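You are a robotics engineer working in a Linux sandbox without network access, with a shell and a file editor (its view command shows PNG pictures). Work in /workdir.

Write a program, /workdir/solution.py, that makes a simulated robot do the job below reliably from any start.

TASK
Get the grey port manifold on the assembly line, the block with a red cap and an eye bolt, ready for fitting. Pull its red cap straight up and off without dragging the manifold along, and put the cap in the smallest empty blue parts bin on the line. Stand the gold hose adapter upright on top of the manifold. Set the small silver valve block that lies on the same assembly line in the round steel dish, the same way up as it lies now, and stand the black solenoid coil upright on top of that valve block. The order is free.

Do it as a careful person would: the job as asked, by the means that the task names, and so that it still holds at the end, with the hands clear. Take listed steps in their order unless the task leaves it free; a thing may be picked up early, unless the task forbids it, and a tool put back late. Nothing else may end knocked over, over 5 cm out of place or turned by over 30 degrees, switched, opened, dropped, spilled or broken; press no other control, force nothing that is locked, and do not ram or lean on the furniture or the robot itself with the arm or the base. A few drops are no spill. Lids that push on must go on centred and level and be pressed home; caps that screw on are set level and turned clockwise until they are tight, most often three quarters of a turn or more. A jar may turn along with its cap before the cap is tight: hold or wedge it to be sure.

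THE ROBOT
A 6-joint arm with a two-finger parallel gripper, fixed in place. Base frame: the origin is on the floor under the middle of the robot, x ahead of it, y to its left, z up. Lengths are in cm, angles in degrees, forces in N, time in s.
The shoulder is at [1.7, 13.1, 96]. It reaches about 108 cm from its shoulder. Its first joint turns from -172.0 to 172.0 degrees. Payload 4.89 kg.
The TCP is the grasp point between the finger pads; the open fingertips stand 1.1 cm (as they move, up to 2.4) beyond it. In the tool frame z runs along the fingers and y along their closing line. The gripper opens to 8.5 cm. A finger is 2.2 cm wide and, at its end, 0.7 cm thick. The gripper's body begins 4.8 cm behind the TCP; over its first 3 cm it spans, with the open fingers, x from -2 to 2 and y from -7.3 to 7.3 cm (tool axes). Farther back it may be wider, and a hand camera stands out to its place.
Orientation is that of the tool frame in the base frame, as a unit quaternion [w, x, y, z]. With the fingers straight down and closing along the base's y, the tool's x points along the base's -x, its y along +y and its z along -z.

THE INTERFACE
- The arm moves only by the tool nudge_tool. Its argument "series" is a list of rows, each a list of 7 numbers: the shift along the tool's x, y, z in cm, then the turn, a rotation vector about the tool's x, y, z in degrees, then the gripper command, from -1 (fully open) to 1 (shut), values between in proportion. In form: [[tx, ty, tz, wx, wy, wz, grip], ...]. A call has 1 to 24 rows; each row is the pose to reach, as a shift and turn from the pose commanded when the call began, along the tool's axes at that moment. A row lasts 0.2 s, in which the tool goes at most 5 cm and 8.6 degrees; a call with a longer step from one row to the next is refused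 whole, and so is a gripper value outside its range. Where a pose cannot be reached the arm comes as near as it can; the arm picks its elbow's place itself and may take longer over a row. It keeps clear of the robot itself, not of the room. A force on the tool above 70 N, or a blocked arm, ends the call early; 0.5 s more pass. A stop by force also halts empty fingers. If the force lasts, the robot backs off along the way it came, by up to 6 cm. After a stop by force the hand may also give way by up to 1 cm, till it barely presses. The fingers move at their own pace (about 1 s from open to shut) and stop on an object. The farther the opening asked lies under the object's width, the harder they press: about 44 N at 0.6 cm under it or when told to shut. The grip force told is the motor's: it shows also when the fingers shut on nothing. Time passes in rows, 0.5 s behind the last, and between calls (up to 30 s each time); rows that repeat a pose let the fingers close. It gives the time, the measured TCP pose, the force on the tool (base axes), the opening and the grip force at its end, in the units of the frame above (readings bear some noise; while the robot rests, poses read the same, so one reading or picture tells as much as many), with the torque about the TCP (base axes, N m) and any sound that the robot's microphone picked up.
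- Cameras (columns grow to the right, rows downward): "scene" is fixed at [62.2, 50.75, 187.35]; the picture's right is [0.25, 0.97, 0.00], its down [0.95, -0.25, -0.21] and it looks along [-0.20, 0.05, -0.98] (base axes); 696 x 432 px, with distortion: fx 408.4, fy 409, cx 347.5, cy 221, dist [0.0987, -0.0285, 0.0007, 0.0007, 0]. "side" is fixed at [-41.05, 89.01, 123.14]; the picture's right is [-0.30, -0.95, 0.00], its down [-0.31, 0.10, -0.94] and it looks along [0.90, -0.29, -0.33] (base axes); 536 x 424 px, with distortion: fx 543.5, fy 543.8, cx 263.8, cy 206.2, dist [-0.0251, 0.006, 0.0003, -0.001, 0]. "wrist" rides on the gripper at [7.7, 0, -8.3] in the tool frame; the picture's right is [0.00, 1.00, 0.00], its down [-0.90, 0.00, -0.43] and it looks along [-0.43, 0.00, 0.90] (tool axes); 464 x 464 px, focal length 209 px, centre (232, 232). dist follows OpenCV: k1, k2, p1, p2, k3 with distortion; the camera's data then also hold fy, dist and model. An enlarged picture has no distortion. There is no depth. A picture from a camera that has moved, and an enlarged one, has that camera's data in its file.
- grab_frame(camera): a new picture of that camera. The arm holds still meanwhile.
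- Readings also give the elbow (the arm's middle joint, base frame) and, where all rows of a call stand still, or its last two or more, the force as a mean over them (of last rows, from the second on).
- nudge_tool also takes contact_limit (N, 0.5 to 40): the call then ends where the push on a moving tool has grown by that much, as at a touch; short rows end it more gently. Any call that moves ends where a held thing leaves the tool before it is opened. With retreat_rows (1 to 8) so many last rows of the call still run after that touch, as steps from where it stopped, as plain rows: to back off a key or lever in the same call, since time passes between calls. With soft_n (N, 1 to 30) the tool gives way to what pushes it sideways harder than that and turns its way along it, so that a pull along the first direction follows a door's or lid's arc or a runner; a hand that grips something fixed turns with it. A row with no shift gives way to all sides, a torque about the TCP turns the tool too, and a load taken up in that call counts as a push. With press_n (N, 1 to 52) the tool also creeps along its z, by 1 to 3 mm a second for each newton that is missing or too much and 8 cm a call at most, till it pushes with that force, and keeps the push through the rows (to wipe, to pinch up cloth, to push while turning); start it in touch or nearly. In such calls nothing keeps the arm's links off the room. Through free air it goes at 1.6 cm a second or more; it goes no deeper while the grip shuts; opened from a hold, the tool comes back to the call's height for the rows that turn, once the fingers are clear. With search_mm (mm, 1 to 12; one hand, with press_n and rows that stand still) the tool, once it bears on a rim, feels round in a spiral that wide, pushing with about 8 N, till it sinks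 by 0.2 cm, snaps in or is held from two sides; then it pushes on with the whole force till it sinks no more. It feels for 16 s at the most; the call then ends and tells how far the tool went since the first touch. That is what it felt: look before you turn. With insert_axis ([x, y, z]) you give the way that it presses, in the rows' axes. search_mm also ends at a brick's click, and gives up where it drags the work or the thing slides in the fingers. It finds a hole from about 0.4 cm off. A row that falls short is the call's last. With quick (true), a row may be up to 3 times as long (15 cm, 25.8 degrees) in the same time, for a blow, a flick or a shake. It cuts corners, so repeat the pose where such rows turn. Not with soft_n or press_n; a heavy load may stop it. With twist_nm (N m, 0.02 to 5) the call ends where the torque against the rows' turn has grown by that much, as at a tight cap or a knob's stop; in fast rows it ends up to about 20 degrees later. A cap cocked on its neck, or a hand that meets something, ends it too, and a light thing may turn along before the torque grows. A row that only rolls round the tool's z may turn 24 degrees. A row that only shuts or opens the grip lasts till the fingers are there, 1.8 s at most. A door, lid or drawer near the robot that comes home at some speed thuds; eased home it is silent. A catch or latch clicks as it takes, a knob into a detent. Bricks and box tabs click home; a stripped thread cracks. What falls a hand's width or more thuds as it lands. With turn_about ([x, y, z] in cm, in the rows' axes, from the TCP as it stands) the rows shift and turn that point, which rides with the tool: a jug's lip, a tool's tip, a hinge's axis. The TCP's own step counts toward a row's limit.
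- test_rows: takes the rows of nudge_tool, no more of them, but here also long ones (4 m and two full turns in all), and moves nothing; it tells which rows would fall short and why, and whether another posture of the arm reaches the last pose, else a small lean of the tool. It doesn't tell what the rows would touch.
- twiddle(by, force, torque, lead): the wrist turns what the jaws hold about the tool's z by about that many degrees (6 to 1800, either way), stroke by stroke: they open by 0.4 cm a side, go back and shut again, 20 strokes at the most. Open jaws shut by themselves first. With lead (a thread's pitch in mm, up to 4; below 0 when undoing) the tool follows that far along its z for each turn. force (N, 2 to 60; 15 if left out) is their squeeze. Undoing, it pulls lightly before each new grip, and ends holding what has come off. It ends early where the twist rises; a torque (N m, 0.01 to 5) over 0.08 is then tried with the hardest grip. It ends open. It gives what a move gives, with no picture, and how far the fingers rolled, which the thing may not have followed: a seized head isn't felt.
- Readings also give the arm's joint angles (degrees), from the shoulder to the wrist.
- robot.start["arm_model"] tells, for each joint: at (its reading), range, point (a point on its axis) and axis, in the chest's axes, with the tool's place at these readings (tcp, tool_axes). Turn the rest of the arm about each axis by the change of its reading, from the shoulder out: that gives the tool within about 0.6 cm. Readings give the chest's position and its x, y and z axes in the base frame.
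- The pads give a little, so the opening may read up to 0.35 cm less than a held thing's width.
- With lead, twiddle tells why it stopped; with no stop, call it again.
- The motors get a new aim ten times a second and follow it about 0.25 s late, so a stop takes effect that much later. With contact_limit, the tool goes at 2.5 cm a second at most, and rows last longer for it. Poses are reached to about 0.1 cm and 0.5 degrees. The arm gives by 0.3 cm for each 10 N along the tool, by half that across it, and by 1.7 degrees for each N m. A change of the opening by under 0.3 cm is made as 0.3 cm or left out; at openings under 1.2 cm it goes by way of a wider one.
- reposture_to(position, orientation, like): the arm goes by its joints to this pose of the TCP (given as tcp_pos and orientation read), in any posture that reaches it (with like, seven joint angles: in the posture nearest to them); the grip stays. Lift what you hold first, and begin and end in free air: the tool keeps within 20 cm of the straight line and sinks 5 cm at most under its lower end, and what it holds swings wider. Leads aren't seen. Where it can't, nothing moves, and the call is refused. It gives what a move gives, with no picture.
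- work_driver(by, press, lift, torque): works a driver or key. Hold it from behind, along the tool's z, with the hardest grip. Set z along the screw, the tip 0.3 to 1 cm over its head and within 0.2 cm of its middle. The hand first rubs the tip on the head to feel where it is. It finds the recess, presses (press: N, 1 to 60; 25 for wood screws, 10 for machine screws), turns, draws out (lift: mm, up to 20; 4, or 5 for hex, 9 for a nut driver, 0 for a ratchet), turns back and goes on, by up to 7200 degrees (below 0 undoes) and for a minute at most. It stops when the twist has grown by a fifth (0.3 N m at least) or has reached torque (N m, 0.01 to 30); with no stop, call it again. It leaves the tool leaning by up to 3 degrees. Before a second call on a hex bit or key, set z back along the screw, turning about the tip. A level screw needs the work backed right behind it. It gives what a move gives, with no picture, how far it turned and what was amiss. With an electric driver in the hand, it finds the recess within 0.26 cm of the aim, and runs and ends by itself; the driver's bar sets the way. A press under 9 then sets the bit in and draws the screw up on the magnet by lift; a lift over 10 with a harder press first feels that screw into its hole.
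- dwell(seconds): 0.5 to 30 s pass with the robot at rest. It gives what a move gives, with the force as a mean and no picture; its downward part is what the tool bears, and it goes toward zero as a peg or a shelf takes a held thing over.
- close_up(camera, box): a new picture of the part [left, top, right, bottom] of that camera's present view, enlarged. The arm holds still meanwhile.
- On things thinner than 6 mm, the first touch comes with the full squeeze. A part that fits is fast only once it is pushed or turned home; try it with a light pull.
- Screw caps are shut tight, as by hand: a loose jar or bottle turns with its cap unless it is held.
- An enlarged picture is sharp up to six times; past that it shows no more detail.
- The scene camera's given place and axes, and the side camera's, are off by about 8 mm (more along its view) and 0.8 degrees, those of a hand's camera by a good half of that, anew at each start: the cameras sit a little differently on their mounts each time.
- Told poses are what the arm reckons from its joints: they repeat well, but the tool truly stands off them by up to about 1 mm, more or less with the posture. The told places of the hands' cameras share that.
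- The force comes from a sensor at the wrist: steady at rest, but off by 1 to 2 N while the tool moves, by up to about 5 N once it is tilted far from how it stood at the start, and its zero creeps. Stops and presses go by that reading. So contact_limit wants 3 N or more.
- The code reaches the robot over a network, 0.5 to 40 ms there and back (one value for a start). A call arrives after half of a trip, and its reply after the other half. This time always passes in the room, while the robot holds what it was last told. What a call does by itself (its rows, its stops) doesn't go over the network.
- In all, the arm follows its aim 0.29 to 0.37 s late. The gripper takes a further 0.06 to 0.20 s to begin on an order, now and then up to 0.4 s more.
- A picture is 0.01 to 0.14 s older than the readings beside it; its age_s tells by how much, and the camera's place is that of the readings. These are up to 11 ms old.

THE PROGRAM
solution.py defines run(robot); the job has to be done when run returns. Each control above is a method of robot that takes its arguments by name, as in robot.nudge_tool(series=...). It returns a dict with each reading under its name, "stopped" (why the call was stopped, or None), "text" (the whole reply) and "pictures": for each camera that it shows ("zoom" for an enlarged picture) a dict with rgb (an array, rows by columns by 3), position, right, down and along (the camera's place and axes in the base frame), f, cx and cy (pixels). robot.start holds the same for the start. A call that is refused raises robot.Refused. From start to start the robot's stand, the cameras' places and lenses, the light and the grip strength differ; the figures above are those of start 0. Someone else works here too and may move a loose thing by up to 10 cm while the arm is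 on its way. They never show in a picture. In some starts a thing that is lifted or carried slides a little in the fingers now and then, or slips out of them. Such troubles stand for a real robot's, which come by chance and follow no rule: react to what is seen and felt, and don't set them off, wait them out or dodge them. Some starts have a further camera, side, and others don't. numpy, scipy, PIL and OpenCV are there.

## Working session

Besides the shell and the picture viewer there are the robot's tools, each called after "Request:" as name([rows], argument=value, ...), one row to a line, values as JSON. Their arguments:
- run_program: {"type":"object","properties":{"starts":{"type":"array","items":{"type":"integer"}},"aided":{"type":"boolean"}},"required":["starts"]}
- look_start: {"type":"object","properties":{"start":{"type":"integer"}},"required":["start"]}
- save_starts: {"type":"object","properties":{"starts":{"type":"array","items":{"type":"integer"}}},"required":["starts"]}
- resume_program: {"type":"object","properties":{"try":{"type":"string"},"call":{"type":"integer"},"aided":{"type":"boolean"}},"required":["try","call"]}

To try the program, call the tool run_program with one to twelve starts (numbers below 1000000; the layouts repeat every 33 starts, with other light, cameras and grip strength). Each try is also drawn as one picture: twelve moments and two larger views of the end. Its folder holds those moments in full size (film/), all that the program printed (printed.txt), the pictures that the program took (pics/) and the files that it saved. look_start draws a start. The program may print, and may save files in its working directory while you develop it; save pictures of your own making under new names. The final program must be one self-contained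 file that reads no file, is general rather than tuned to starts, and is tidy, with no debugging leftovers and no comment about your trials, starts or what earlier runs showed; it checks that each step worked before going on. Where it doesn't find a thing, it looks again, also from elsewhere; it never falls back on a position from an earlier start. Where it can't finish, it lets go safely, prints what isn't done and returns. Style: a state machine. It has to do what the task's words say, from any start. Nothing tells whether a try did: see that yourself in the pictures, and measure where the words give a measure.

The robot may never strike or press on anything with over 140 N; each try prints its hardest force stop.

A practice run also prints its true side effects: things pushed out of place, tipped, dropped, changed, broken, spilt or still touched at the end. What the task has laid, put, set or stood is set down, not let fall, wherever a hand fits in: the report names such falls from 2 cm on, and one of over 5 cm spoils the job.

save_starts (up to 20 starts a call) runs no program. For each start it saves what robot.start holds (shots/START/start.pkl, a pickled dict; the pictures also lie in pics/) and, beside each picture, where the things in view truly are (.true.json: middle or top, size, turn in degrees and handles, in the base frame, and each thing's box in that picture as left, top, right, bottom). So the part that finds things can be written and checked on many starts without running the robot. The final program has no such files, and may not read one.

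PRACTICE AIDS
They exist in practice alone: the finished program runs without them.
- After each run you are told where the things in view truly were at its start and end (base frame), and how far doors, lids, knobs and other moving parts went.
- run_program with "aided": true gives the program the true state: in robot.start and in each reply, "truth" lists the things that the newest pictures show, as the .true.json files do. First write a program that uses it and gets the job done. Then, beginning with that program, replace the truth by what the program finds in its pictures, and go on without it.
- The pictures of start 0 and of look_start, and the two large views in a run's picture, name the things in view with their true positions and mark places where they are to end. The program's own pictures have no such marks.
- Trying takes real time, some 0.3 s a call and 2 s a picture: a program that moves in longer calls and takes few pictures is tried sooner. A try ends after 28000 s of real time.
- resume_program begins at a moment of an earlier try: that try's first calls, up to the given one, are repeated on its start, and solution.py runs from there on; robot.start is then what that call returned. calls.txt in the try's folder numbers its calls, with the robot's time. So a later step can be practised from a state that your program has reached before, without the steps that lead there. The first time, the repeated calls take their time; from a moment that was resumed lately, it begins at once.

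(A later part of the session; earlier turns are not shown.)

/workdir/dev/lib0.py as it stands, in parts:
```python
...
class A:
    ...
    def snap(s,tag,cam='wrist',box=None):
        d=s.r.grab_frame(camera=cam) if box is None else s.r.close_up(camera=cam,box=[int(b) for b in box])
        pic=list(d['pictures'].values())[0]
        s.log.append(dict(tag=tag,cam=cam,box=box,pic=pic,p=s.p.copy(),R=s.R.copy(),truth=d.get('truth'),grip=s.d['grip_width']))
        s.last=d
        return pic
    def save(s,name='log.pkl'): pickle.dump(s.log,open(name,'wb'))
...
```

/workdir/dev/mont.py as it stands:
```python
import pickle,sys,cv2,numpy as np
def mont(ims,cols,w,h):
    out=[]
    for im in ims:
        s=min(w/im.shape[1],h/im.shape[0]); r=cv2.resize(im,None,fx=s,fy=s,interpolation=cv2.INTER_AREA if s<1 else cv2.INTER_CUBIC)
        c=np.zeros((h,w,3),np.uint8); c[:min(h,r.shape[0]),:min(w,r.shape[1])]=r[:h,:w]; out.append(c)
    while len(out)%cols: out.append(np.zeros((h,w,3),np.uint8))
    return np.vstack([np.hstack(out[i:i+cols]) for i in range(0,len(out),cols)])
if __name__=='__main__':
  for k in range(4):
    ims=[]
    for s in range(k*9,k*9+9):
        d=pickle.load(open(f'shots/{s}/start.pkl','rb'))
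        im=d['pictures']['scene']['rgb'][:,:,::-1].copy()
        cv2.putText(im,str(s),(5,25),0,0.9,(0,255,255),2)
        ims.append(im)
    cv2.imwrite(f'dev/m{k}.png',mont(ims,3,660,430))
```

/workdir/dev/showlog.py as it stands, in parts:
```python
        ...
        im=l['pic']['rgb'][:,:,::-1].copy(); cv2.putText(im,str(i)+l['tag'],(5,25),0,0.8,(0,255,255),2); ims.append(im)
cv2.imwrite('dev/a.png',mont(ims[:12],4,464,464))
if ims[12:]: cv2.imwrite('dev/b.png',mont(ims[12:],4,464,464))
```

Request:
run_program(starts=[7,8,9,10,11,12,13,14,15,16], aided=true)

```text
start 7: the program ran to its end; ended at 90 s after 68 calls; force stops 0; side effects: none; picture: runs/007_start7/film.png
truly, at the start (base frame, cm): port manifold middle [62.0, 10.0, 80.8], turned 0.0 degrees; port cap middle [65.0, 10.0, 84.7], turned 0.0 degrees; parts bin middle [76.5, 30.5, 81.0], turned 0.0 degrees; hose adapter middle [56.0, -5.0, 79.9], turned 0.0 degrees; valve block middle [79.3, -31.4, 80.5], turned 20.0 degrees; steel parts dish middle [56.0, -33.0, 80.1], turned 0.0 degrees; new solenoid coil middle [58.0, -16.6, 80.6], turned 0.0 degrees; lifting eye bolt middle [58.7, 10.0, 85.6], turned 0.0 degrees; assembly line stop button middle [36.5, -4.0, 76.5], slid to 0.0 (shut 0.0, open 1.0)
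truly, at the end (base frame, cm): port manifold middle [62.0, 10.0, 80.8], turned 0.0 degrees; port cap middle [75.5, 30.6, 79.4], turned -35.0 degrees; parts bin middle [76.5, 30.5, 81.0], turned 0.0 degrees; hose adapter middle [64.6, 8.6, 85.5], turned 60.0 degrees; valve block middle [56.1, -33.0, 81.9], turned 21.0 degrees; steel parts dish middle [56.0, -33.0, 80.1], turned 0.0 degrees; new solenoid coil middle [56.3, -33.6, 87.0], turned 21.0 degrees; ring spanner middle [71.8, -27.5, 78.5], turned 70.0 degrees; ball bearing middle [77.3, -13.4, 78.9], turned 0.0 degrees; pump body middle [91.8, -30.0, 90.7], turned -90.0 degrees; assembly line stop button middle [36.5, -4.0, 76.5], slid to 0.0 (shut 0.0, open 1.0)
truly, parts that move: assembly line stop button slides from 0 (shut) to 10 (open) mm: 0 at the start, 0 to 0 on the way, 0 at the end

start 8: the program ran to its end; ended at 89 s after 67 calls; force stops 0; side effects: none; picture: runs/007_start8/film.png
truly, at the start (base frame, cm): port manifold middle [62.0, 20.0, 80.8], turned 0.0 degrees; port cap middle [65.0, 20.0, 84.7], turned 0.0 degrees; parts bin middle [76.5, 40.5, 81.0], turned 0.0 degrees; hose adapter middle [56.0, 5.0, 79.9], turned 0.0 degrees; valve block middle [79.3, -21.4, 80.5], turned 20.0 degrees; steel parts dish middle [56.0, -23.0, 80.1], turned 0.0 degrees; new solenoid coil middle [58.0, -6.6, 80.6], turned 0.0 degrees; lifting eye bolt middle [58.7, 20.0, 85.6], turned 0.0 degrees; assembly line stop button middle [36.5, 6.0, 76.5], slid to 0.0 (shut 0.0, open 1.0)
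truly, at the end (base frame, cm): port manifold middle [62.0, 20.0, 80.8], turned 0.0 degrees; port cap middle [75.5, 40.5, 79.4], turned -34.0 degrees; parts bin middle [76.5, 40.5, 81.0], turned 0.0 degrees; hose adapter middle [64.5, 18.6, 85.5], turned 60.0 degrees; valve block middle [55.9, -23.0, 81.9], turned 20.0 degrees; steel parts dish middle [56.0, -23.0, 80.1], turned 0.0 degrees; new solenoid coil middle [56.1, -23.6, 87.0], turned 20.0 degrees; ring spanner middle [71.8, -17.5, 78.5], turned 70.0 degrees; ball bearing middle [77.3, -3.4, 78.9], turned 0.0 degrees; pump body middle [91.8, -20.0, 90.7], turned -90.0 degrees; assembly line stop button middle [36.5, 6.0, 76.5], slid to 0.0 (shut 0.0, open 1.0)
truly, parts that move: assembly line stop button slides from 0 (shut) to 10 (open) mm: 0 at the start, 0 to 0 on the way, 0 at the end

start 9: the program ran to its end; ended at 88 s after 70 calls; force stops 0; side effects: none; picture: runs/007_start9/film.png
truly, at the start (base frame, cm): port manifold middle [33.2, 61.5, 80.8], turned 45.0 degrees; port cap middle [35.4, 63.6, 84.7], turned 45.0 degrees; parts bin middle [29.0, 86.2, 81.0], turned 45.0 degrees; hose adapter middle [39.6, 46.7, 79.9], turned 45.0 degrees; valve block middle [74.7, 44.5, 80.5], turned 65.0 degrees; steel parts dish middle [59.4, 26.9, 80.1], turned 45.0 degrees; new solenoid coil middle [49.2, 39.9, 80.6], turned 45.0 degrees
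truly, at the end (base frame, cm): port manifold middle [33.2, 61.5, 80.8], turned 45.0 degrees; port cap middle [28.2, 85.6, 79.4], turned 10.0 degrees; parts bin middle [29.0, 86.2, 81.0], turned 45.0 degrees; hose adapter middle [36.0, 62.2, 85.5], turned 106.0 degrees; valve block middle [59.4, 26.9, 81.9], turned 65.0 degrees; steel parts dish middle [59.4, 26.9, 80.1], turned 45.0 degrees; new solenoid coil middle [60.0, 26.7, 87.0], turned 65.0 degrees; ring spanner middle [66.7, 41.9, 78.5], turned 115.0 degrees; ball bearing middle [60.6, 55.8, 78.9], turned 45.0 degrees; pump body middle [82.6, 54.3, 90.7], turned -45.0 degrees; assembly line stop button middle [25.1, 33.6, 76.5], slid to 0.0 (shut 0.0, open 1.0)
truly, parts that move: assembly line stop button slides from 0 (shut) to 10 (open) mm: 0 at the start, 0 to 0 on the way, 0 at the end

start 10: the program ran to its end; ended at 91 s after 68 calls; force stops 0; side effects: none; picture: runs/007_start10/film.png
truly, at the start (base frame, cm): port manifold middle [62.0, 10.0, 80.8], turned 0.0 degrees; port cap middle [65.0, 10.0, 84.7], turned 0.0 degrees; parts bin middle [76.5, 30.5, 81.0], turned 0.0 degrees; hose adapter middle [56.0, -5.0, 79.9], turned 0.0 degrees; valve block middle [79.3, -31.4, 80.5], turned 20.0 degrees; steel parts dish middle [56.0, -33.0, 80.1], turned 0.0 degrees; new solenoid coil middle [58.0, -16.6, 80.6], turned 0.0 degrees; lifting eye bolt middle [58.7, 10.0, 85.6], turned 0.0 degrees
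truly, at the end (base frame, cm): port manifold middle [62.0, 10.0, 80.8], turned 0.0 degrees; port cap middle [75.5, 30.5, 79.4], turned -35.0 degrees; parts bin middle [76.5, 30.5, 81.0], turned 0.0 degrees; hose adapter middle [64.5, 8.5, 85.5], turned 60.0 degrees; valve block middle [56.0, -32.9, 81.9], turned 20.0 degrees; steel parts dish middle [56.0, -33.0, 80.1], turned 0.0 degrees; new solenoid coil middle [56.1, -33.4, 87.0], turned 20.0 degrees; ring spanner middle [71.8, -27.5, 78.5], turned 70.0 degrees; ball bearing middle [77.3, -13.4, 78.9], turned 0.0 degrees; pump body middle [91.8, -30.0, 90.7], turned -90.0 degrees; assembly line stop button middle [36.5, -4.0, 76.5], slid to 0.0 (shut 0.0, open 1.0)
truly, parts that move: assembly line stop button slides from 0 (shut) to 10 (open) mm: 0 at the start, 0 to 0 on the way, 0 at the end

start 11: the program ran to its end; ended at 89 s after 68 calls; force stops 0; side effects: none; picture: runs/007_start11/film.png
truly, at the start (base frame, cm): port manifold middle [62.0, 20.0, 80.8], turned 0.0 degrees; port cap middle [65.0, 20.0, 84.7], turned 0.0 degrees; parts bin middle [76.5, 40.5, 81.0], turned 0.0 degrees; hose adapter middle [56.0, 5.0, 79.9], turned 0.0 degrees; valve block middle [79.3, -21.4, 80.5], turned 20.0 degrees; steel parts dish middle [56.0, -23.0, 80.1], turned 0.0 degrees; new solenoid coil middle [58.0, -6.6, 80.6], turned 0.0 degrees
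truly, at the end (base frame, cm): port manifold middle [62.0, 20.0, 80.8], turned 0.0 degrees; port cap middle [75.6, 40.6, 79.4], turned -35.0 degrees; parts bin middle [76.5, 40.5, 81.0], turned 0.0 degrees; hose adapter middle [57.9, 8.1, 79.9], turned 35.0 degrees; valve block middle [56.0, -23.0, 81.9], turned 20.0 degrees; steel parts dish middle [56.0, -23.0, 80.1], turned 0.0 degrees; new solenoid coil middle [56.2, -23.5, 87.0], turned 20.0 degrees; ring spanner middle [71.8, -17.5, 78.5], turned 70.0 degrees; ball bearing middle [77.3, -3.4, 78.9], turned 0.0 degrees; pump body middle [91.8, -20.0, 90.7], turned -90.0 degrees; assembly line stop button middle [36.5, 6.0, 76.5], slid to 0.0 (shut 0.0, open 1.0)
truly, parts that move: assembly line stop button slides from 0 (shut) to 10 (open) mm: 0 at the start, 0 to 0 on the way, 0 at the end

start 12: the program ran to its end; ended at 91 s after 67 calls; force stops 0; side effects: none; picture: runs/007_start12/film.png
truly, at the start (base frame, cm): port manifold middle [33.2, 61.5, 80.8], turned 45.0 degrees; port cap middle [35.4, 63.6, 84.7], turned 45.0 degrees; parts bin middle [29.0, 86.2, 81.0], turned 45.0 degrees; hose adapter middle [39.6, 46.7, 79.9], turned 45.0 degrees; valve block middle [74.8, 44.5, 80.5], turned 65.0 degrees; steel parts dish middle [59.4, 26.9, 80.1], turned 45.0 degrees; new solenoid coil middle [49.2, 39.9, 80.6], turned 45.0 degrees; lifting eye bolt middle [30.9, 59.2, 85.6], turned 45.0 degrees; assembly line stop button middle [25.1, 33.6, 76.5], slid to 0.0 (shut 0.0, open 1.0)
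truly, at the end (base frame, cm): port manifold middle [33.2, 61.5, 80.8], turned 45.0 degrees; port cap middle [28.4, 85.5, 79.4], turned 10.0 degrees; parts bin middle [29.0, 86.2, 81.0], turned 45.0 degrees; hose adapter middle [36.0, 62.3, 85.5], turned 98.0 degrees; valve block middle [59.5, 26.8, 81.9], turned 64.0 degrees; steel parts dish middle [59.4, 26.9, 80.1], turned 45.0 degrees; new solenoid coil middle [60.2, 26.5, 87.0], turned 64.0 degrees; ring spanner middle [66.7, 41.9, 78.5], turned 115.0 degrees; ball bearing middle [60.6, 55.8, 78.9], turned 45.0 degrees; pump body middle [82.6, 54.3, 90.7], turned -45.0 degrees; assembly line stop button middle [25.1, 33.6, 76.5], slid to 0.0 (shut 0.0, open 1.0)
truly, parts that move: assembly line stop button slides from 0 (shut) to 10 (open) mm: 0 at the start, 0 to 0 on the way, 0 at the end

start 13: the program ran to its end; ended at 92 s after 65 calls; force stops 0; side effects: none; picture: runs/007_start13/film.png
truly, at the start (base frame, cm): port manifold middle [62.0, 10.0, 80.8], turned 0.0 degrees; port cap middle [65.0, 10.0, 84.7], turned 0.0 degrees; parts bin middle [76.5, 30.5, 81.0], turned 0.0 degrees; hose adapter middle [56.0, -5.0, 79.9], turned 0.0 degrees; valve block middle [79.3, -31.4, 80.5], turned 20.0 degrees; steel parts dish middle [56.0, -33.0, 80.1], turned 0.0 degrees; new solenoid coil middle [58.0, -16.6, 80.6], turned 0.0 degrees
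truly, at the end (base frame, cm): port manifold middle [62.0, 10.0, 80.8], turned 0.0 degrees; port cap middle [75.5, 30.5, 79.4], turned -35.0 degrees; parts bin middle [76.5, 30.5, 81.0], turned 0.0 degrees; hose adapter middle [64.6, 8.5, 85.5], turned 60.0 degrees; valve block middle [56.0, -33.0, 81.9], turned 20.0 degrees; steel parts dish middle [56.0, -33.0, 80.1], turned 0.0 degrees; new solenoid coil middle [56.2, -33.6, 87.0], turned 20.0 degrees; ring spanner middle [71.8, -27.5, 78.5], turned 70.0 degrees; ball bearing middle [77.3, -13.4, 78.9], turned 0.0 degrees; pump body middle [91.8, -30.0, 90.7], turned -90.0 degrees; assembly line stop button middle [36.5, -4.0, 76.5], slid to 0.0 (shut 0.0, open 1.0)
truly, parts that move: assembly line stop button slides from 0 (shut) to 10 (open) mm: 0 at the start, 0 to 0 on the way, 0 at the end

start 14: the program ran to its end; ended at 90 s after 67 calls; force stops 0; side effects: none; picture: runs/007_start14/film.png
truly, at the start (base frame, cm): port manifold middle [62.0, 20.0, 80.8], turned 0.0 degrees; port cap middle [65.0, 20.0, 84.7], turned 0.0 degrees; parts bin middle [76.5, 40.5, 81.0], turned 0.0 degrees; hose adapter middle [56.0, 5.0, 79.9], turned 0.0 degrees; valve block middle [79.3, -21.4, 80.5], turned 20.0 degrees; steel parts dish middle [56.0, -23.0, 80.1], turned 0.0 degrees; new solenoid coil middle [58.0, -6.6, 80.6], turned 0.0 degrees; lifting eye bolt middle [58.7, 20.0, 85.6], turned 0.0 degrees; assembly line stop button middle [36.5, 6.0, 76.5], slid to 0.0 (shut 0.0, open 1.0)
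truly, at the end (base frame, cm): port manifold middle [62.0, 20.0, 80.8], turned 0.0 degrees; port cap middle [75.5, 40.4, 79.4], turned -35.0 degrees; parts bin middle [76.5, 40.5, 81.0], turned 0.0 degrees; hose adapter middle [64.5, 18.4, 85.5], turned 60.0 degrees; valve block middle [56.2, -23.0, 81.9], turned 20.0 degrees; steel parts dish middle [56.0, -23.0, 80.1], turned 0.0 degrees; new solenoid coil middle [56.3, -23.6, 87.0], turned 20.0 degrees; ring spanner middle [71.8, -17.5, 78.5], turned 70.0 degrees; ball bearing middle [77.3, -3.4, 78.9], turned 0.0 degrees; pump body middle [91.8, -20.0, 90.7], turned -90.0 degrees; assembly line stop button middle [36.5, 6.0, 76.5], slid to 0.0 (shut 0.0, open 1.0)
truly, parts that move: assembly line stop button slides from 0 (shut) to 10 (open) mm: 0 at the start, 0 to 0 on the way, 0 at the end

start 15: the program ran to its end; ended at 96 s after 73 calls; force stops 0; side effects: none; picture: runs/007_start15/film.png
truly, at the start (base frame, cm): port manifold middle [33.2, 61.5, 80.8], turned 45.0 degrees; port cap middle [35.4, 63.6, 84.7], turned 45.0 degrees; parts bin middle [29.0, 86.2, 81.0], turned 45.0 degrees; hose adapter middle [39.6, 46.7, 79.9], turned 45.0 degrees; valve block middle [74.8, 44.5, 80.5], turned 65.0 degrees; steel parts dish middle [59.4, 26.9, 80.1], turned 45.0 degrees; new solenoid coil middle [49.2, 39.9, 80.6], turned 45.0 degrees; lifting eye bolt middle [30.9, 59.2, 85.6], turned 45.0 degrees; assembly line stop button middle [25.1, 33.6, 76.5], slid to 0.0 (shut 0.0, open 1.0)
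truly, at the end (base frame, cm): port manifold middle [33.2, 61.5, 80.8], turned 45.0 degrees; port cap middle [28.3, 85.5, 79.4], turned 10.0 degrees; parts bin middle [29.0, 86.2, 81.0], turned 45.0 degrees; hose adapter middle [36.0, 62.4, 85.5], turned 106.0 degrees; valve block middle [59.4, 26.9, 81.9], turned 65.0 degrees; steel parts dish middle [59.4, 26.9, 80.1], turned 45.0 degrees; new solenoid coil middle [60.0, 26.7, 87.0], turned 65.0 degrees; ring spanner middle [66.7, 41.9, 78.5], turned 115.0 degrees; ball bearing middle [60.6, 55.8, 78.9], turned 45.0 degrees; pump body middle [82.6, 54.3, 90.7], turned -45.0 degrees; assembly line stop button middle [25.1, 33.6, 76.5], slid to 0.0 (shut 0.0, open 1.0)
truly, parts that move: assembly line stop button slides from 0 (shut) to 10 (open) mm: 0 at the start, 0 to 0 on the way, 0 at the end

start 16: the program ran to its end; ended at 90 s after 70 calls; force stops 0; side effects: none; picture: runs/007_start16/film.png
truly, at the start (base frame, cm): port manifold middle [62.0, 10.0, 80.8], turned 0.0 degrees; port cap middle [65.0, 10.0, 84.7], turned 0.0 degrees; parts bin middle [76.5, 30.5, 81.0], turned 0.0 degrees; hose adapter middle [56.0, -5.0, 79.9], turned 0.0 degrees; valve block middle [79.3, -31.4, 80.5], turned 20.0 degrees; steel parts dish middle [56.0, -33.0, 80.1], turned 0.0 degrees; new solenoid coil middle [58.0, -16.6, 80.6], turned 0.0 degrees; lifting eye bolt middle [58.7, 10.0, 85.6], turned 0.0 degrees; ring spanner middle [71.8, -27.5, 78.5], turned 70.0 degrees; ball bearing middle [77.3, -13.4, 78.9], turned 0.0 degrees; assembly line stop button middle [36.5, -4.0, 76.5], slid to 0.0 (shut 0.0, open 1.0)
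truly, at the end (base frame, cm): port manifold middle [62.0, 10.0, 80.8], turned 0.0 degrees; port cap middle [75.5, 30.4, 79.4], turned -35.0 degrees; parts bin middle [76.5, 30.5, 81.0], turned 0.0 degrees; hose adapter middle [64.6, 8.5, 85.5], turned 60.0 degrees; valve block middle [56.0, -33.0, 81.9], turned 20.0 degrees; steel parts dish middle [56.0, -33.0, 80.1], turned 0.0 degrees; new solenoid coil middle [56.2, -33.5, 87.0], turned 20.0 degrees; ring spanner middle [71.8, -27.5, 78.5], turned 70.0 degrees; ball bearing middle [77.3, -13.4, 78.9], turned 0.0 degrees; pump body middle [91.8, -30.0, 90.7], turned -90.0 degrees; assembly line stop button middle [36.5, -4.0, 76.5], slid to 0.0 (shut 0.0, open 1.0)
truly, parts that move: assembly line stop button slides from 0 (shut) to 10 (open) mm: 0 at the start, 0 to 0 on the way, 0 at the end
```

```bash
cd /workdir; for d in runs/007*; do echo $d; cat $d/events.txt | grep -vE '^(orientation|wrist_torque|joint|elbow|chest)'; done
```

```text
runs/007_start10

runs/007_start11
36.3 carry HELD hose adapter rel [ 0.01 -0.02  1.82] -> [ 4.07 -2.09  9.36] tilt 0 yaw 35.0 c [57.9, 8.1, 79.9]
36.3 carry STOP time_s: 36.3
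tcp_pos: [60.31, 11.97, 89.27]
contact_force: [-0.3, 0.1, 0.0]
grip_width: 0.0
grasp_force: 28.5
stopped in row 5: the held thing left the tool; the commanded pose is now the measured one
LOST {'name': 'hose adapter', 'centre': [57.9, 8.1, 79.9], 'size': [3.1, 2.7, 3.8], 'yaw': 35.0, 'tilt': 0, 'foot_top_z': [78.0, 81.8]}
runs/007_start12
61.4 up HELD valve block rel [-0.55 -0.02  1.88] -> [-0.14 -0.03  2.28] tilt 2 yaw 65.0 c [71.3, 40.9, 85.3]
runs/007_start13

runs/007_start14

runs/007_start15
34.7 down MOVED hose adapter [39.6, 46.7, 79.9] 45.0 -> [40.0, 46.5, 80.0] 36.0 tilt 18
runs/007_start16
85.2 carry HELD new solenoid coil rel [0.54 0.   1.59] -> [0.51 0.06 1.96] tilt 1 yaw 20.0 c [56.2, -33.5, 88.2]
runs/007_start7

runs/007_start8

runs/007_start9
```

```bash
cd /workdir; sed -n 20,36p runs/007_start15/calls.txt; ls runs/007_start15/film; python3 - <<'E'
import sys; sys.path.insert(0,'dev')
from mont import *
L=pickle.load(open('runs/007_start15/log.pkl','rb'))
ims=[]
for i,l in enumerate(L):
    print(i,l['tag'],l['p'],[(t['centre'],t['yaw'],t['tilt']) for t in l['truth'] if t['name']=='hose adapter'])
    if 2<i<6:
        im=l['pic']['rgb'][:,:,::-1].copy(); cv2.putText(im,str(i)+l['tag'],(5,25),0,0.8,(0,255,255),2); ims.append(im)
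import glob
for f in sorted(glob.glob('runs/007_start15/film/*'))[3:6]: ims.append(cv2.imread(f))
cv2.imwrite('dev/a.png',mont(ims,3,464,400))
E
```

```text
20 26.1 s nudge_tool
21 26.9 s nudge_tool
22 27.8 s nudge_tool
23 27.8 s grab_frame
24 28.7 s nudge_tool
25 28.7 s grab_frame
26 29.6 s nudge_tool
27 30.8 s nudge_tool
28 32.3 s nudge_tool
29 33.8 s nudge_tool
30 34.7 s nudge_tool
31 37.0 s nudge_tool
32 38.5 s nudge_tool
33 39.3 s nudge_tool
34 41.8 s nudge_tool
35 41.8 s grab_frame
36 42.7 s nudge_tool
00_0s.png
01_6s.png
02_17s.png
03_23s.png
04_34s.png
05_39s.png
06_52s.png
07_61s.png
08_74s.png
09_80s.png
10_93s.png
11_96s.png
0 cap [35.38 63.63 95.97] [([39.6, 46.7, 79.9], 45.0, 0)]
1 cap [35.42 63.68 95.96] [([39.6, 46.7, 79.9], 45.0, 0)]
2 bin [28.32 85.54 90.43] [([39.6, 46.7, 79.9], 45.0, 0)]
3 ad [39.57 46.69 96.02] [([39.6, 46.7, 79.9], 45.0, 0)]
4 ad [39.57 46.7  95.95] [([39.6, 46.7, 79.9], 45.0, 0)]
5 man [36.04 62.25 89.26] [([36.0, 62.6, 87.4], 105.0, 1)]
6 v [68.14 30.03 95.61] [([36.0, 62.4, 85.5], 106.0, 0)]
7 v [70.96 36.46 88.44] [([36.0, 62.4, 85.5], 106.0, 0)]
8 dish [58.6  25.28 86.8 ] [([36.0, 62.4, 85.5], 106.0, 0)]
9 c [49.22 39.85 97.04] [([36.0, 62.4, 85.5], 106.0, 0)]
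10 c [49.3  39.96 97.03] [([36.0, 62.4, 85.5], 106.0, 0)]
11 blk [59.41 26.89 90.2 ] [([36.0, 62.4, 85.5], 106.0, 0)]
```

View /workdir/dev/a.png

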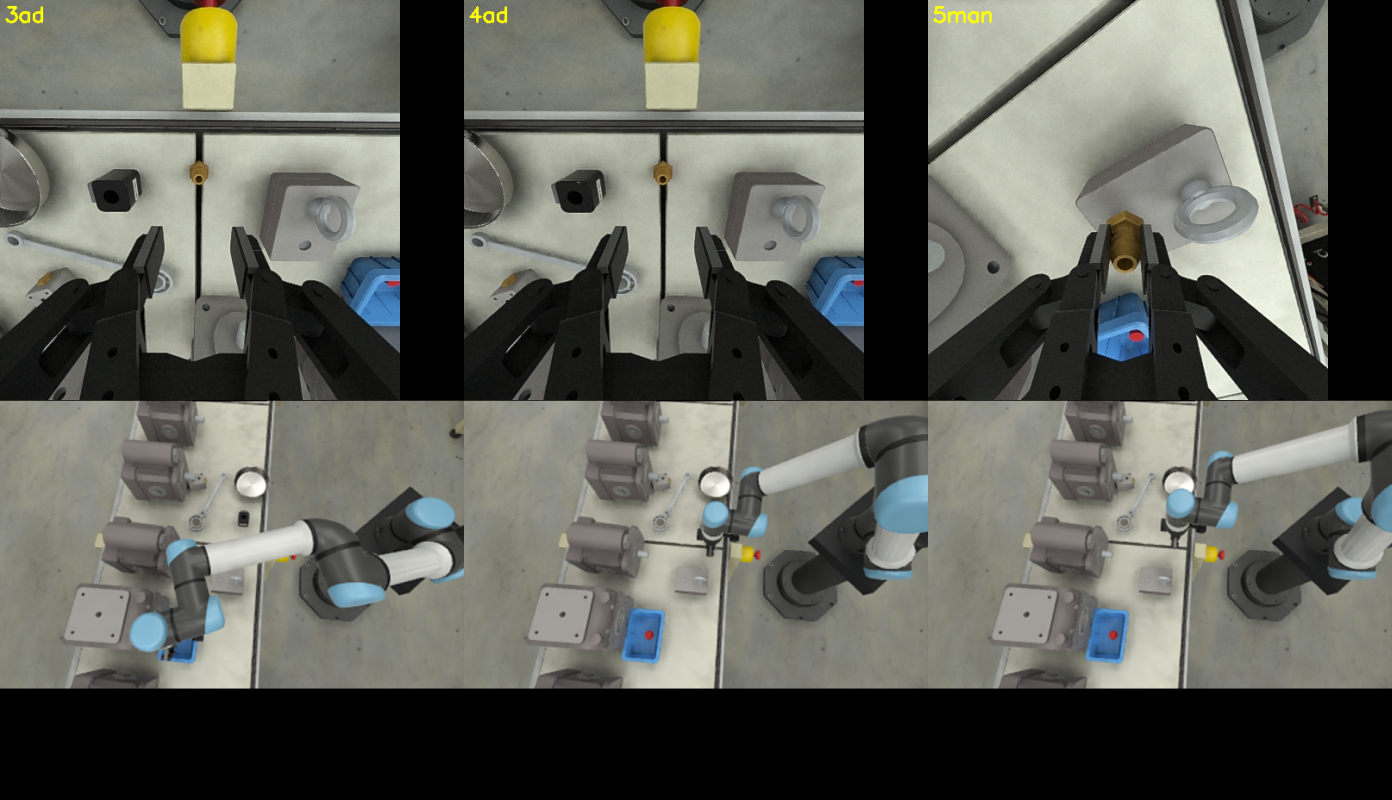

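```bash
cd /workdir; cp solution.py dev/aided1.py; cat dev/lib0.py > solution.py; cat >> solution.py <<'E'
def run(robot):
    a=A(robot)
    def show(d):
        print(d['time_s'],d['tcp_pos'],d['orientation'],d['contact_force'],d['grip_width'],d['stopped'],[(t['centre'],t['yaw'],t['tilt']) for t in d['truth'] if t['name']=='hose adapter'])
    show(robot.start); print(robot.start['text'])
    a.snap('w'); a.snap('w_z',box=[132,150,332,350])
    for k in range(3): show(robot.dwell(seconds=0.5))
    a.save()
E
```

```text
(no output)
```

Request:
resume_program(try="007_start15", call=28, aided=true)

```text
start 15: the program ran to its end; ended at 35 s after 5 calls; force stops 0; side effects: test adapter is still touched; picture: runs/008_start15/film.png
truly, at the start (base frame, cm): port manifold middle [33.2, 61.5, 80.8], turned 45.0 degrees; port cap middle [35.4, 63.6, 84.7], turned 45.0 degrees; parts bin middle [29.0, 86.2, 81.0], turned 45.0 degrees; hose adapter middle [39.6, 46.7, 79.9], turned 45.0 degrees; valve block middle [74.8, 44.5, 80.5], turned 65.0 degrees; steel parts dish middle [59.4, 26.9, 80.1], turned 45.0 degrees; new solenoid coil middle [49.2, 39.9, 80.6], turned 45.0 degrees; lifting eye bolt middle [30.9, 59.2, 85.6], turned 45.0 degrees; assembly line stop button middle [25.1, 33.6, 76.5], slid to 0.0 (shut 0.0, open 1.0)
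truly, at the end (base frame, cm): port manifold middle [33.2, 61.5, 80.8], turned 45.0 degrees; port cap middle [28.3, 85.5, 79.4], turned 10.0 degrees; parts bin middle [29.0, 86.2, 81.0], turned 45.0 degrees; hose adapter middle [40.1, 46.6, 80.0], turned 37.0 degrees; valve block middle [74.8, 44.5, 80.5], turned 65.0 degrees; steel parts dish middle [59.4, 26.9, 80.1], turned 45.0 degrees; new solenoid coil middle [49.2, 39.9, 80.6], turned 45.0 degrees; lifting eye bolt middle [30.9, 59.2, 85.6], turned 45.0 degrees; assembly line stop button middle [25.1, 33.6, 76.5], slid to 0.0 (shut 0.0, open 1.0); ball bearing middle [60.6, 55.8, 78.9], turned 45.0 degrees; ring spanner middle [66.7, 41.9, 78.5], turned 115.0 degrees; pump body middle [59.4, 76.5, 90.7], turned -48.0 degrees
truly, parts that move: assembly line stop button slides from 0 (shut) to 10 (open) mm: 0 at the start, 0 to 0 on the way, 0 at the end
32.3 [39.73, 46.74, 82.03] [0.003, -0.381, 0.925, -0.005] [1.1, 0.4, 6.2] 6.32 None [([40.2, 46.5, 80.0], 37.0, 14)]
time_s: 32.3
tcp_pos: [39.73, 46.74, 82.03]
orientation: [0.003, -0.381, 0.925, -0.005]
contact_force: [1.1, 0.4, 6.2]
wrist_torque: [-0.1, -0.12, 0.0]
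grip_width: 6.32
grasp_force: 1.8
joint angles: [41.0, 26.0, 0.0, 109.6, 135.8, 90.7, -3.8]
elbow: [19.61, 12.79, 134.21]
joints allow a turn about the tool's z of: [180.0, -170.0]
chest position: [0.01, -0.01, 95.99]
chest axes: [[1.0, 0.0, 0.0], [0.0, 1.0, 0.0], [0.0, 0.0, 1.0]]
33.3 [39.63, 46.75, 81.81] [0.001, -0.382, 0.924, -0.001] [0.6, 0.6, 3.9] 6.32 None [([40.1, 46.6, 80.0], 37.0, 17)]
34.3 [39.62, 46.75, 81.81] [0.001, -0.382, 0.924, -0.001] [0.5, 0.4, 4.0] 6.32 None [([40.1, 46.6, 80.0], 37.0, 17)]
35.3 [39.62, 46.74, 81.81] [0.001, -0.382, 0.924, -0.001] [0.6, 0.5, 4.1] 6.32 None [([40.1, 46.6, 80.0], 37.0, 17)]
```

```bash
cd /workdir; python3 - <<'E'
import sys; sys.path.insert(0,'dev')
from mont import *
L=pickle.load(open('runs/008_start15/log.pkl','rb'))
cv2.imwrite('dev/a.png',mont([l['pic']['rgb'][:,:,::-1] for l in L],2,464,464))
E
```

```text
(no output)
```

View /workdir/dev/a.png

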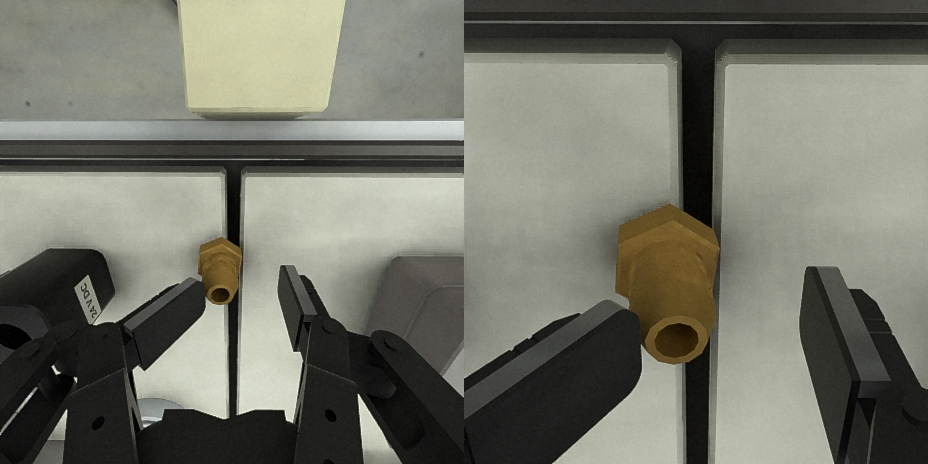

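```bash
cd /workdir; cat dev/lib0.py > solution.py; cat >> solution.py <<'E'
def run(robot):
    a=A(robot); a.grip=1-2*6/8.5
    def show(d):
        print(d['time_s'],d['tcp_pos'],d['contact_force'],d['grip_width'],d['stopped'],[(t['centre'],t['yaw'],t['tilt']) for t in d['truth'] if t['name']=='hose adapter'])
    show(robot.start)
    for k in range(4):
        show(robot.nudge_tool(series=[[0,0,3.55,0,0,0,a.grip]]))
E
```

```text
(no output)
```

Request:
resume_program(try="007_start15", call=27, aided=true)

```text
start 15: the program ran to its end; ended at 34 s after 4 calls; force stops 0; side effects: none; picture: runs/009_start15/film.png
truly, at the start (base frame, cm): port manifold middle [33.2, 61.5, 80.8], turned 45.0 degrees; port cap middle [35.4, 63.6, 84.7], turned 45.0 degrees; parts bin middle [29.0, 86.2, 81.0], turned 45.0 degrees; hose adapter middle [39.6, 46.7, 79.9], turned 45.0 degrees; valve block middle [74.8, 44.5, 80.5], turned 65.0 degrees; steel parts dish middle [59.4, 26.9, 80.1], turned 45.0 degrees; new solenoid coil middle [49.2, 39.9, 80.6], turned 45.0 degrees; lifting eye bolt middle [30.9, 59.2, 85.6], turned 45.0 degrees; assembly line stop button middle [25.1, 33.6, 76.5], slid to 0.0 (shut 0.0, open 1.0)
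truly, at the end (base frame, cm): port manifold middle [33.2, 61.5, 80.8], turned 45.0 degrees; port cap middle [28.3, 85.5, 79.4], turned 10.0 degrees; parts bin middle [29.0, 86.2, 81.0], turned 45.0 degrees; hose adapter middle [44.4, 42.7, 79.9], turned 20.0 degrees; valve block middle [74.8, 44.5, 80.5], turned 65.0 degrees; steel parts dish middle [59.4, 26.9, 80.1], turned 45.0 degrees; new solenoid coil middle [49.2, 39.9, 80.6], turned 45.0 degrees; lifting eye bolt middle [30.9, 59.2, 85.6], turned 45.0 degrees; assembly line stop button middle [25.1, 33.6, 76.5], slid to 0.0 (shut 0.0, open 1.0); ball bearing middle [60.6, 55.8, 78.9], turned 45.0 degrees; ring spanner middle [66.7, 41.9, 78.5], turned 115.0 degrees; pump body middle [59.4, 76.5, 90.7], turned -48.0 degrees
truly, parts that move: assembly line stop button slides from 0 (shut) to 10 (open) mm: 0 at the start, 0 to 0 on the way, 0 at the end
30.8 [39.57, 46.7, 96.05] [-0.7, -0.3, 0.3] 6.04 None [([39.6, 46.7, 79.9], 45.0, 0)]
31.7 [39.56, 46.69, 92.45] [-0.3, -0.1, 0.6] 6.04 None [([39.6, 46.7, 79.9], 45.0, 0)]
32.5 [39.58, 46.7, 88.94] [-0.1, 0.4, 0.7] 6.04 None [([39.6, 46.7, 79.9], 45.0, 0)]
33.4 [39.57, 46.68, 85.38] [-0.3, 0.0, 0.5] 6.04 None [([44.4, 42.7, 79.9], 20.0, 0)]
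34.2 [39.61, 46.71, 81.86] [-0.1, -0.2, 0.7] 6.04 None [([44.4, 42.7, 79.9], 20.0, 0)]
```

```bash
cd /workdir; python3 - <<'E'
import pickle,numpy as np
from scipy.spatial.transform import Rotation as Ro
np.set_printoptions(precision=3,suppress=True)
L=pickle.load(open('runs/004_start2/log.pkl','rb'))
for l in L[:34:3]:
    w=l['pic']; R=l['R']
    print(l['tag'],R.T@(w['position']-l['p']),R.T@w['right'],R.T@w['along'],w['f'],w['cx'],w['cy'],l['box'])
E
```

```text
hose adapter [ 7.777  0.068 -8.275] [-0.  1. -0.] [-0.43   0.     0.903] 209.0 232.0 232.0 None
hose adapter_z [ 7.713  0.096 -8.305] [-0.001  1.    -0.   ] [-0.43  -0.     0.903] 1243.5 249.8 267.7 [np.float64(190.63658466403), np.float64(187.37273434664604), np.float64(268.63658466403), np.float64(265.37273434664604)]
new solenoid coil [ 7.793  0.068 -8.299] [-0.     1.     0.002] [-0.43  -0.002  0.903] 209.0 232.0 232.0 None
new solenoid coil_z [ 7.692  0.102 -8.299] [-0.001  1.    -0.001] [-0.429  0.001  0.903] 1243.5 249.8 255.8 [np.float64(190.2217719252467), np.float64(189.4430624921862), np.float64(268.2217719252467), np.float64(267.4430624921862)]
port manifold [ 7.747  0.05  -8.285] [-0.     1.    -0.001] [-0.43   0.001  0.903] 209.0 232.0 232.0 None
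port manifold_z [ 7.744  0.105 -8.282] [ 0.002  1.    -0.001] [-0.43   0.002  0.903] 692.8 241.9 241.9 [np.float64(159.42284128790564), np.float64(159.15834434138537), np.float64(299.28198283383324), np.float64(299.01748588731294)]
steel parts dish [ 7.794  0.105 -8.286] [-0.     1.     0.003] [-0.429 -0.003  0.903] 209.0 232.0 232.0 None
steel parts dish_z [ 7.69   0.102 -8.305] [-0.001  1.    -0.001] [-0.429  0.001  0.903] 638.1 241.2 245.7 [np.float64(153.99348449839167), np.float64(152.24749186611297), np.float64(305.19375055298417), np.float64(303.4477579207055)]
valve [ 7.781  0.05  -8.319] [0.001 1.    0.001] [-0.43  -0.001  0.903] 209.0 232.0 232.0 None
valve_z [ 7.81   0.062 -8.36 ] [ 0.001  1.    -0.001] [-0.43   0.001  0.903] 708.0 237.1 176.1 [np.float64(162.90177303663017), np.float64(180.71069823977336), np.float64(299.63796645933144), np.float64(317.4468916624746)]
valve [ 7.758  0.066 -8.304] [ 0.001  1.    -0.001] [-0.429  0.001  0.904] 209.0 232.0 232.0 None
bin_z [ 7.791  0.074 -8.331] [ 0.  1. -0.] [-0.43   0.     0.903] 650.9 224.2 277.2 [np.float64(160.82314868672609), np.float64(143.83691852332123), np.float64(309.5147955895971), np.float64(292.5285654261922)]
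```

```bash
mkdir -p /workdir/src; cd /workdir; cat > src/a_head.py <<'E'
"""Ready the port manifold and stack the valve block and its coil in the steel dish.

Things are found by fitting simple solid models to the edges and colours in the pictures. Grasps
and paths are chosen by their clearance from what was found, and a state machine runs the job.
Lengths are in cm, angles in degrees, and poses are 4x4 matrices in the robot's base frame.
"""
import itertools
from dataclasses import dataclass

import cv2
import numpy as np
from scipy.ndimage import gaussian_filter1d, maximum_filter
from scipy.spatial import ConvexHull
from scipy.spatial.transform import Rotation

X, Y, Z = np.eye(3)


class Trouble(Exception):
    """A step did not work as planned."""


# ---------------------------------------------------------------------------------- geometry

def unit(v):
    return v / np.maximum(np.linalg.norm(v, axis=-1, keepdims=True), 1e-12)


def turn(axis, degrees):
    return Rotation.from_rotvec(np.asarray(axis, float) * degrees, degrees=True).as_matrix()


def turn_vector(rotation):
    return Rotation.from_matrix(rotation).as_rotvec(degrees=True)


def angle(a, b):
    return np.degrees(np.arctan2(np.linalg.norm(np.cross(a, b)), a @ b))


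def heading(v):
    return np.degrees(np.arctan2(v[1], v[0]))


def frame(rotation=np.eye(3), position=(0, 0, 0)):
    pose = np.eye(4)
    pose[:3, :3], pose[:3, 3] = rotation, position
    return pose


def inverse(pose):
    return frame(pose[:3, :3].T, -pose[:3, :3].T @ pose[:3, 3])


def apply(pose, points):
    return np.asarray(points, float) @ pose[:3, :3].T + pose[:3, 3]


def shifted(pose, shift):
    return frame(pose[:3, :3], pose[:3, 3] + shift)


def blend(a, b, share):
    twist = turn_vector(b[:3, :3] @ a[:3, :3].T)
    return frame(turn(twist, share) @ a[:3, :3], a[:3, 3] + share * (b[:3, 3] - a[:3, 3]))


def circle(radius, sides=14, centre=(0, 0)):
    a = np.arange(sides) * 2 * np.pi / sides
    return np.c_[np.cos(a), np.sin(a)] * radius + centre


def rectangle(length, width, corner=0.0, steps=3):
    """Outline of a rectangle whose corners are rounded in so many straight steps."""
    arc = np.linspace(0, np.pi / 2, steps + 1)
    quarter = np.c_[np.cos(arc), np.sin(arc)] * corner + [length / 2 - corner, width / 2 - corner]
    return np.vstack([quarter * signs for signs in itertools.product((1, -1), repeat=2)])


def loft(*layers, axes=(0, 1, 2)):
    """Corner points of outlines stacked at given heights: (outline, height), ..."""
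    points = np.vstack([np.c_[outline, np.full(len(outline), z)] for outline, z in layers])
    return points[:, axes]


def box(xs, ys, zs):
    return np.array(list(itertools.product(xs, ys, zs)), float)


class Solid:
    """A convex piece of a thing."""

    def __init__(self, points, colour="grey"):
        self.colour = colour
        self.hull = hull = ConvexHull(points)
        self.corners = hull.points[hull.vertices]
        self.planes = np.unique(hull.equations.round(4), axis=0)

    def edges(self):
        """Yields the two ends of each edge and the normals of the two faces that meet in it."""
        hull, normals = self.hull, self.hull.equations[:, :3]
        for i, neighbours in enumerate(hull.neighbors):
            for k, j in enumerate(neighbours):
                if j > i and normals[i] @ normals[j] < 0.9999:
                    yield (*hull.points[np.delete(hull.simplices[i], k)], normals[i], normals[j])

    def distance(self, points):
        """How far the points lie outside (a lower bound), or, if negative, inside."""
        return (points @ self.planes[:, :3].T + self.planes[:, 3]).max(axis=1)

    def crossed(self, starts, ends):
        """Which of the segments run through the solid."""
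        height = starts @ self.planes[:, :3].T + self.planes[:, 3]
        rate = (ends - starts) @ self.planes[:, :3].T
        at = -height / np.where(np.abs(rate) < 1e-9, 1e-9, rate)
        enter = np.where(rate <= -1e-9, at, 0).max(axis=1, initial=0)
        leave = np.where(rate > -1e-9, at, 1).min(axis=1, initial=1)
        return enter < leave
E
cat > dev/tri.py <<'E'
# triangulate clicked points in zoom pictures
import pickle,numpy as np
np.set_printoptions(precision=2,suppress=True)
def ray(p,u): 
    d=p['along']+(u[0]-p['cx'])/p['f']*p['right']+(u[1]-p['cy'])/p['f']*p['down']; return p['position'],d/np.linalg.norm(d)
def onz(p,u,z):
    o,d=ray(p,u); return o+d*(z-o[2])/d[2]
E
python3 - <<'E'
import sys; sys.path.insert(0,'/workdir/dev')
from tri import *
L=pickle.load(open('/workdir/runs/004_start2/log.pkl','rb'))
p=L[1]['pic']; print('adapter top',onz(p,(177,252),81.8),onz(p,(257,252),81.8),'hole',onz(p,(189,252),81.8),onz(p,(245,252),81.8),'hex',onz(p,(150,230),79),onz(p,(287,230),79),'cyl',onz(p,(160,245),81),onz(p,(277,245),81))
p=L[7]['pic']; o=464
print('coil',[onz(p,(u,v-o),83.2) for u,v in ((137,700),(362,700),(250,589),(250,828),(198,712),(300,712))], 'conn',[onz(p,(u,v-o),82.2) for u,v in ((79,645),(86,778),(130,635),(130,780))])
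p=L[13]['pic']; o=928
print('man',[onz(p,(u,v-o),83.6) for u,v in ((82,990),(367,990),(225,965),(225,1332),(184,1068),(265,1068),(181,1258),(270,1258))],'captop',[onz(p,(u,v-o),85.8) for u,v in ((189,1270),(262,1270))],'ring',[onz(p,(u,v-o),87) for u,v in ((222,942),(222,1159))],[onz(p,(u,v-o),89) for u,v in ((199,1040),(245,1040))])
p=L[19]['pic']; o=1392
print('dish',[onz(p,(u,v-o),82.2) for u,v in ((37,1600),(414,1600),(225,1398),(225,1804))],[onz(p,(u,v-o),78.2) for u,v in ((84,1615),(369,1615),(225,1458),(225,1762))])
L=pickle.load(open('/workdir/runs/005_start2/log.pkl','rb'))
p=L[35]['pic']; a=np.radians(20); R=np.array([[np.cos(a),np.sin(a)],[-np.sin(a),np.cos(a)]])
P=np.array([onz(p,(u-464,v-928),84.4)[:2] for u,v in ((673,1155),(700,1227),(608,1132),(707,1094),(668,1279),(760,1247),(655,1155),(690,1155),(599,1132),(618,1132),(584,1122),(590,1110),(712,1062),(724,1066),(617,1078),(680,1053))])
c=P[2:6].mean(0); print(c); print((P-c)@R.T)
E
```

```text
adapter top [56.11  4.02 81.8 ] [56.11  5.44 81.8 ] hole [56.11  4.24 81.8 ] [56.11  5.23 81.8 ] hex [55.93  3.37 79.  ] [55.93  6.06 79.  ] cyl [56.05  3.68 81.  ] [56.06  5.81 81.  ]
coil [array([57.84, -8.45, 83.2 ]), array([57.85, -4.12, 83.2 ]), array([55.92, -6.28, 83.2 ]), array([60.26, -6.27, 83.2 ]), array([58.06, -7.28, 83.2 ]), array([58.06, -5.31, 83.2 ])] conn [array([56.89, -9.64, 82.2 ]), array([59.42, -9.66, 82.2 ]), array([56.72, -8.62, 82.2 ]), array([59.46, -8.75, 82.2 ])]
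man [array([56.85, 15.33, 83.6 ]), array([56.86, 24.14, 83.6 ]), array([56.22, 19.76, 83.6 ]), array([67.99, 19.68, 83.6 ]), array([58.97, 18.41, 83.6 ]), array([58.97, 21.04, 83.6 ]), array([65.11, 18.08, 83.6 ]), array([65.11, 21.36, 83.6 ])] captop [array([65.03, 18.54, 85.8 ]), array([65.03, 20.98, 85.8 ])] ring [array([56.38, 19.74, 87.  ]), array([61.5, 19.7, 87. ])] [array([58.72, 19.22, 89.  ]), array([58.72, 20.32, 89.  ])]
dish [array([ 54.91, -30.6 ,  82.2 ]), array([ 54.94, -15.97,  82.2 ]), array([ 48.67, -23.23,  82.2 ]), array([ 63.43, -23.35,  82.2 ])] [array([ 55.67, -29.87,  78.2 ]), array([ 55.69, -16.76,  78.2 ]), array([ 49.68, -23.32,  78.2 ]), array([ 62.69, -23.43,  78.2 ])]
[ 56.13 -23.34]
[[-1.28  0.01]
 [ 1.3   0.01]
 [-2.68 -1.7 ]
 [-2.69  1.68]
 [ 2.7  -1.69]
 [ 2.68  1.71]
 [-1.48 -0.54]
 [-1.1   0.53]
 [-2.78 -1.97]
 [-2.57 -1.39]
 [-3.23 -2.29]
 [-3.51 -1.96]
 [-3.53  2.14]
 [-3.29  2.45]
 [-4.1  -0.79]
 [-4.11  1.31]]
```

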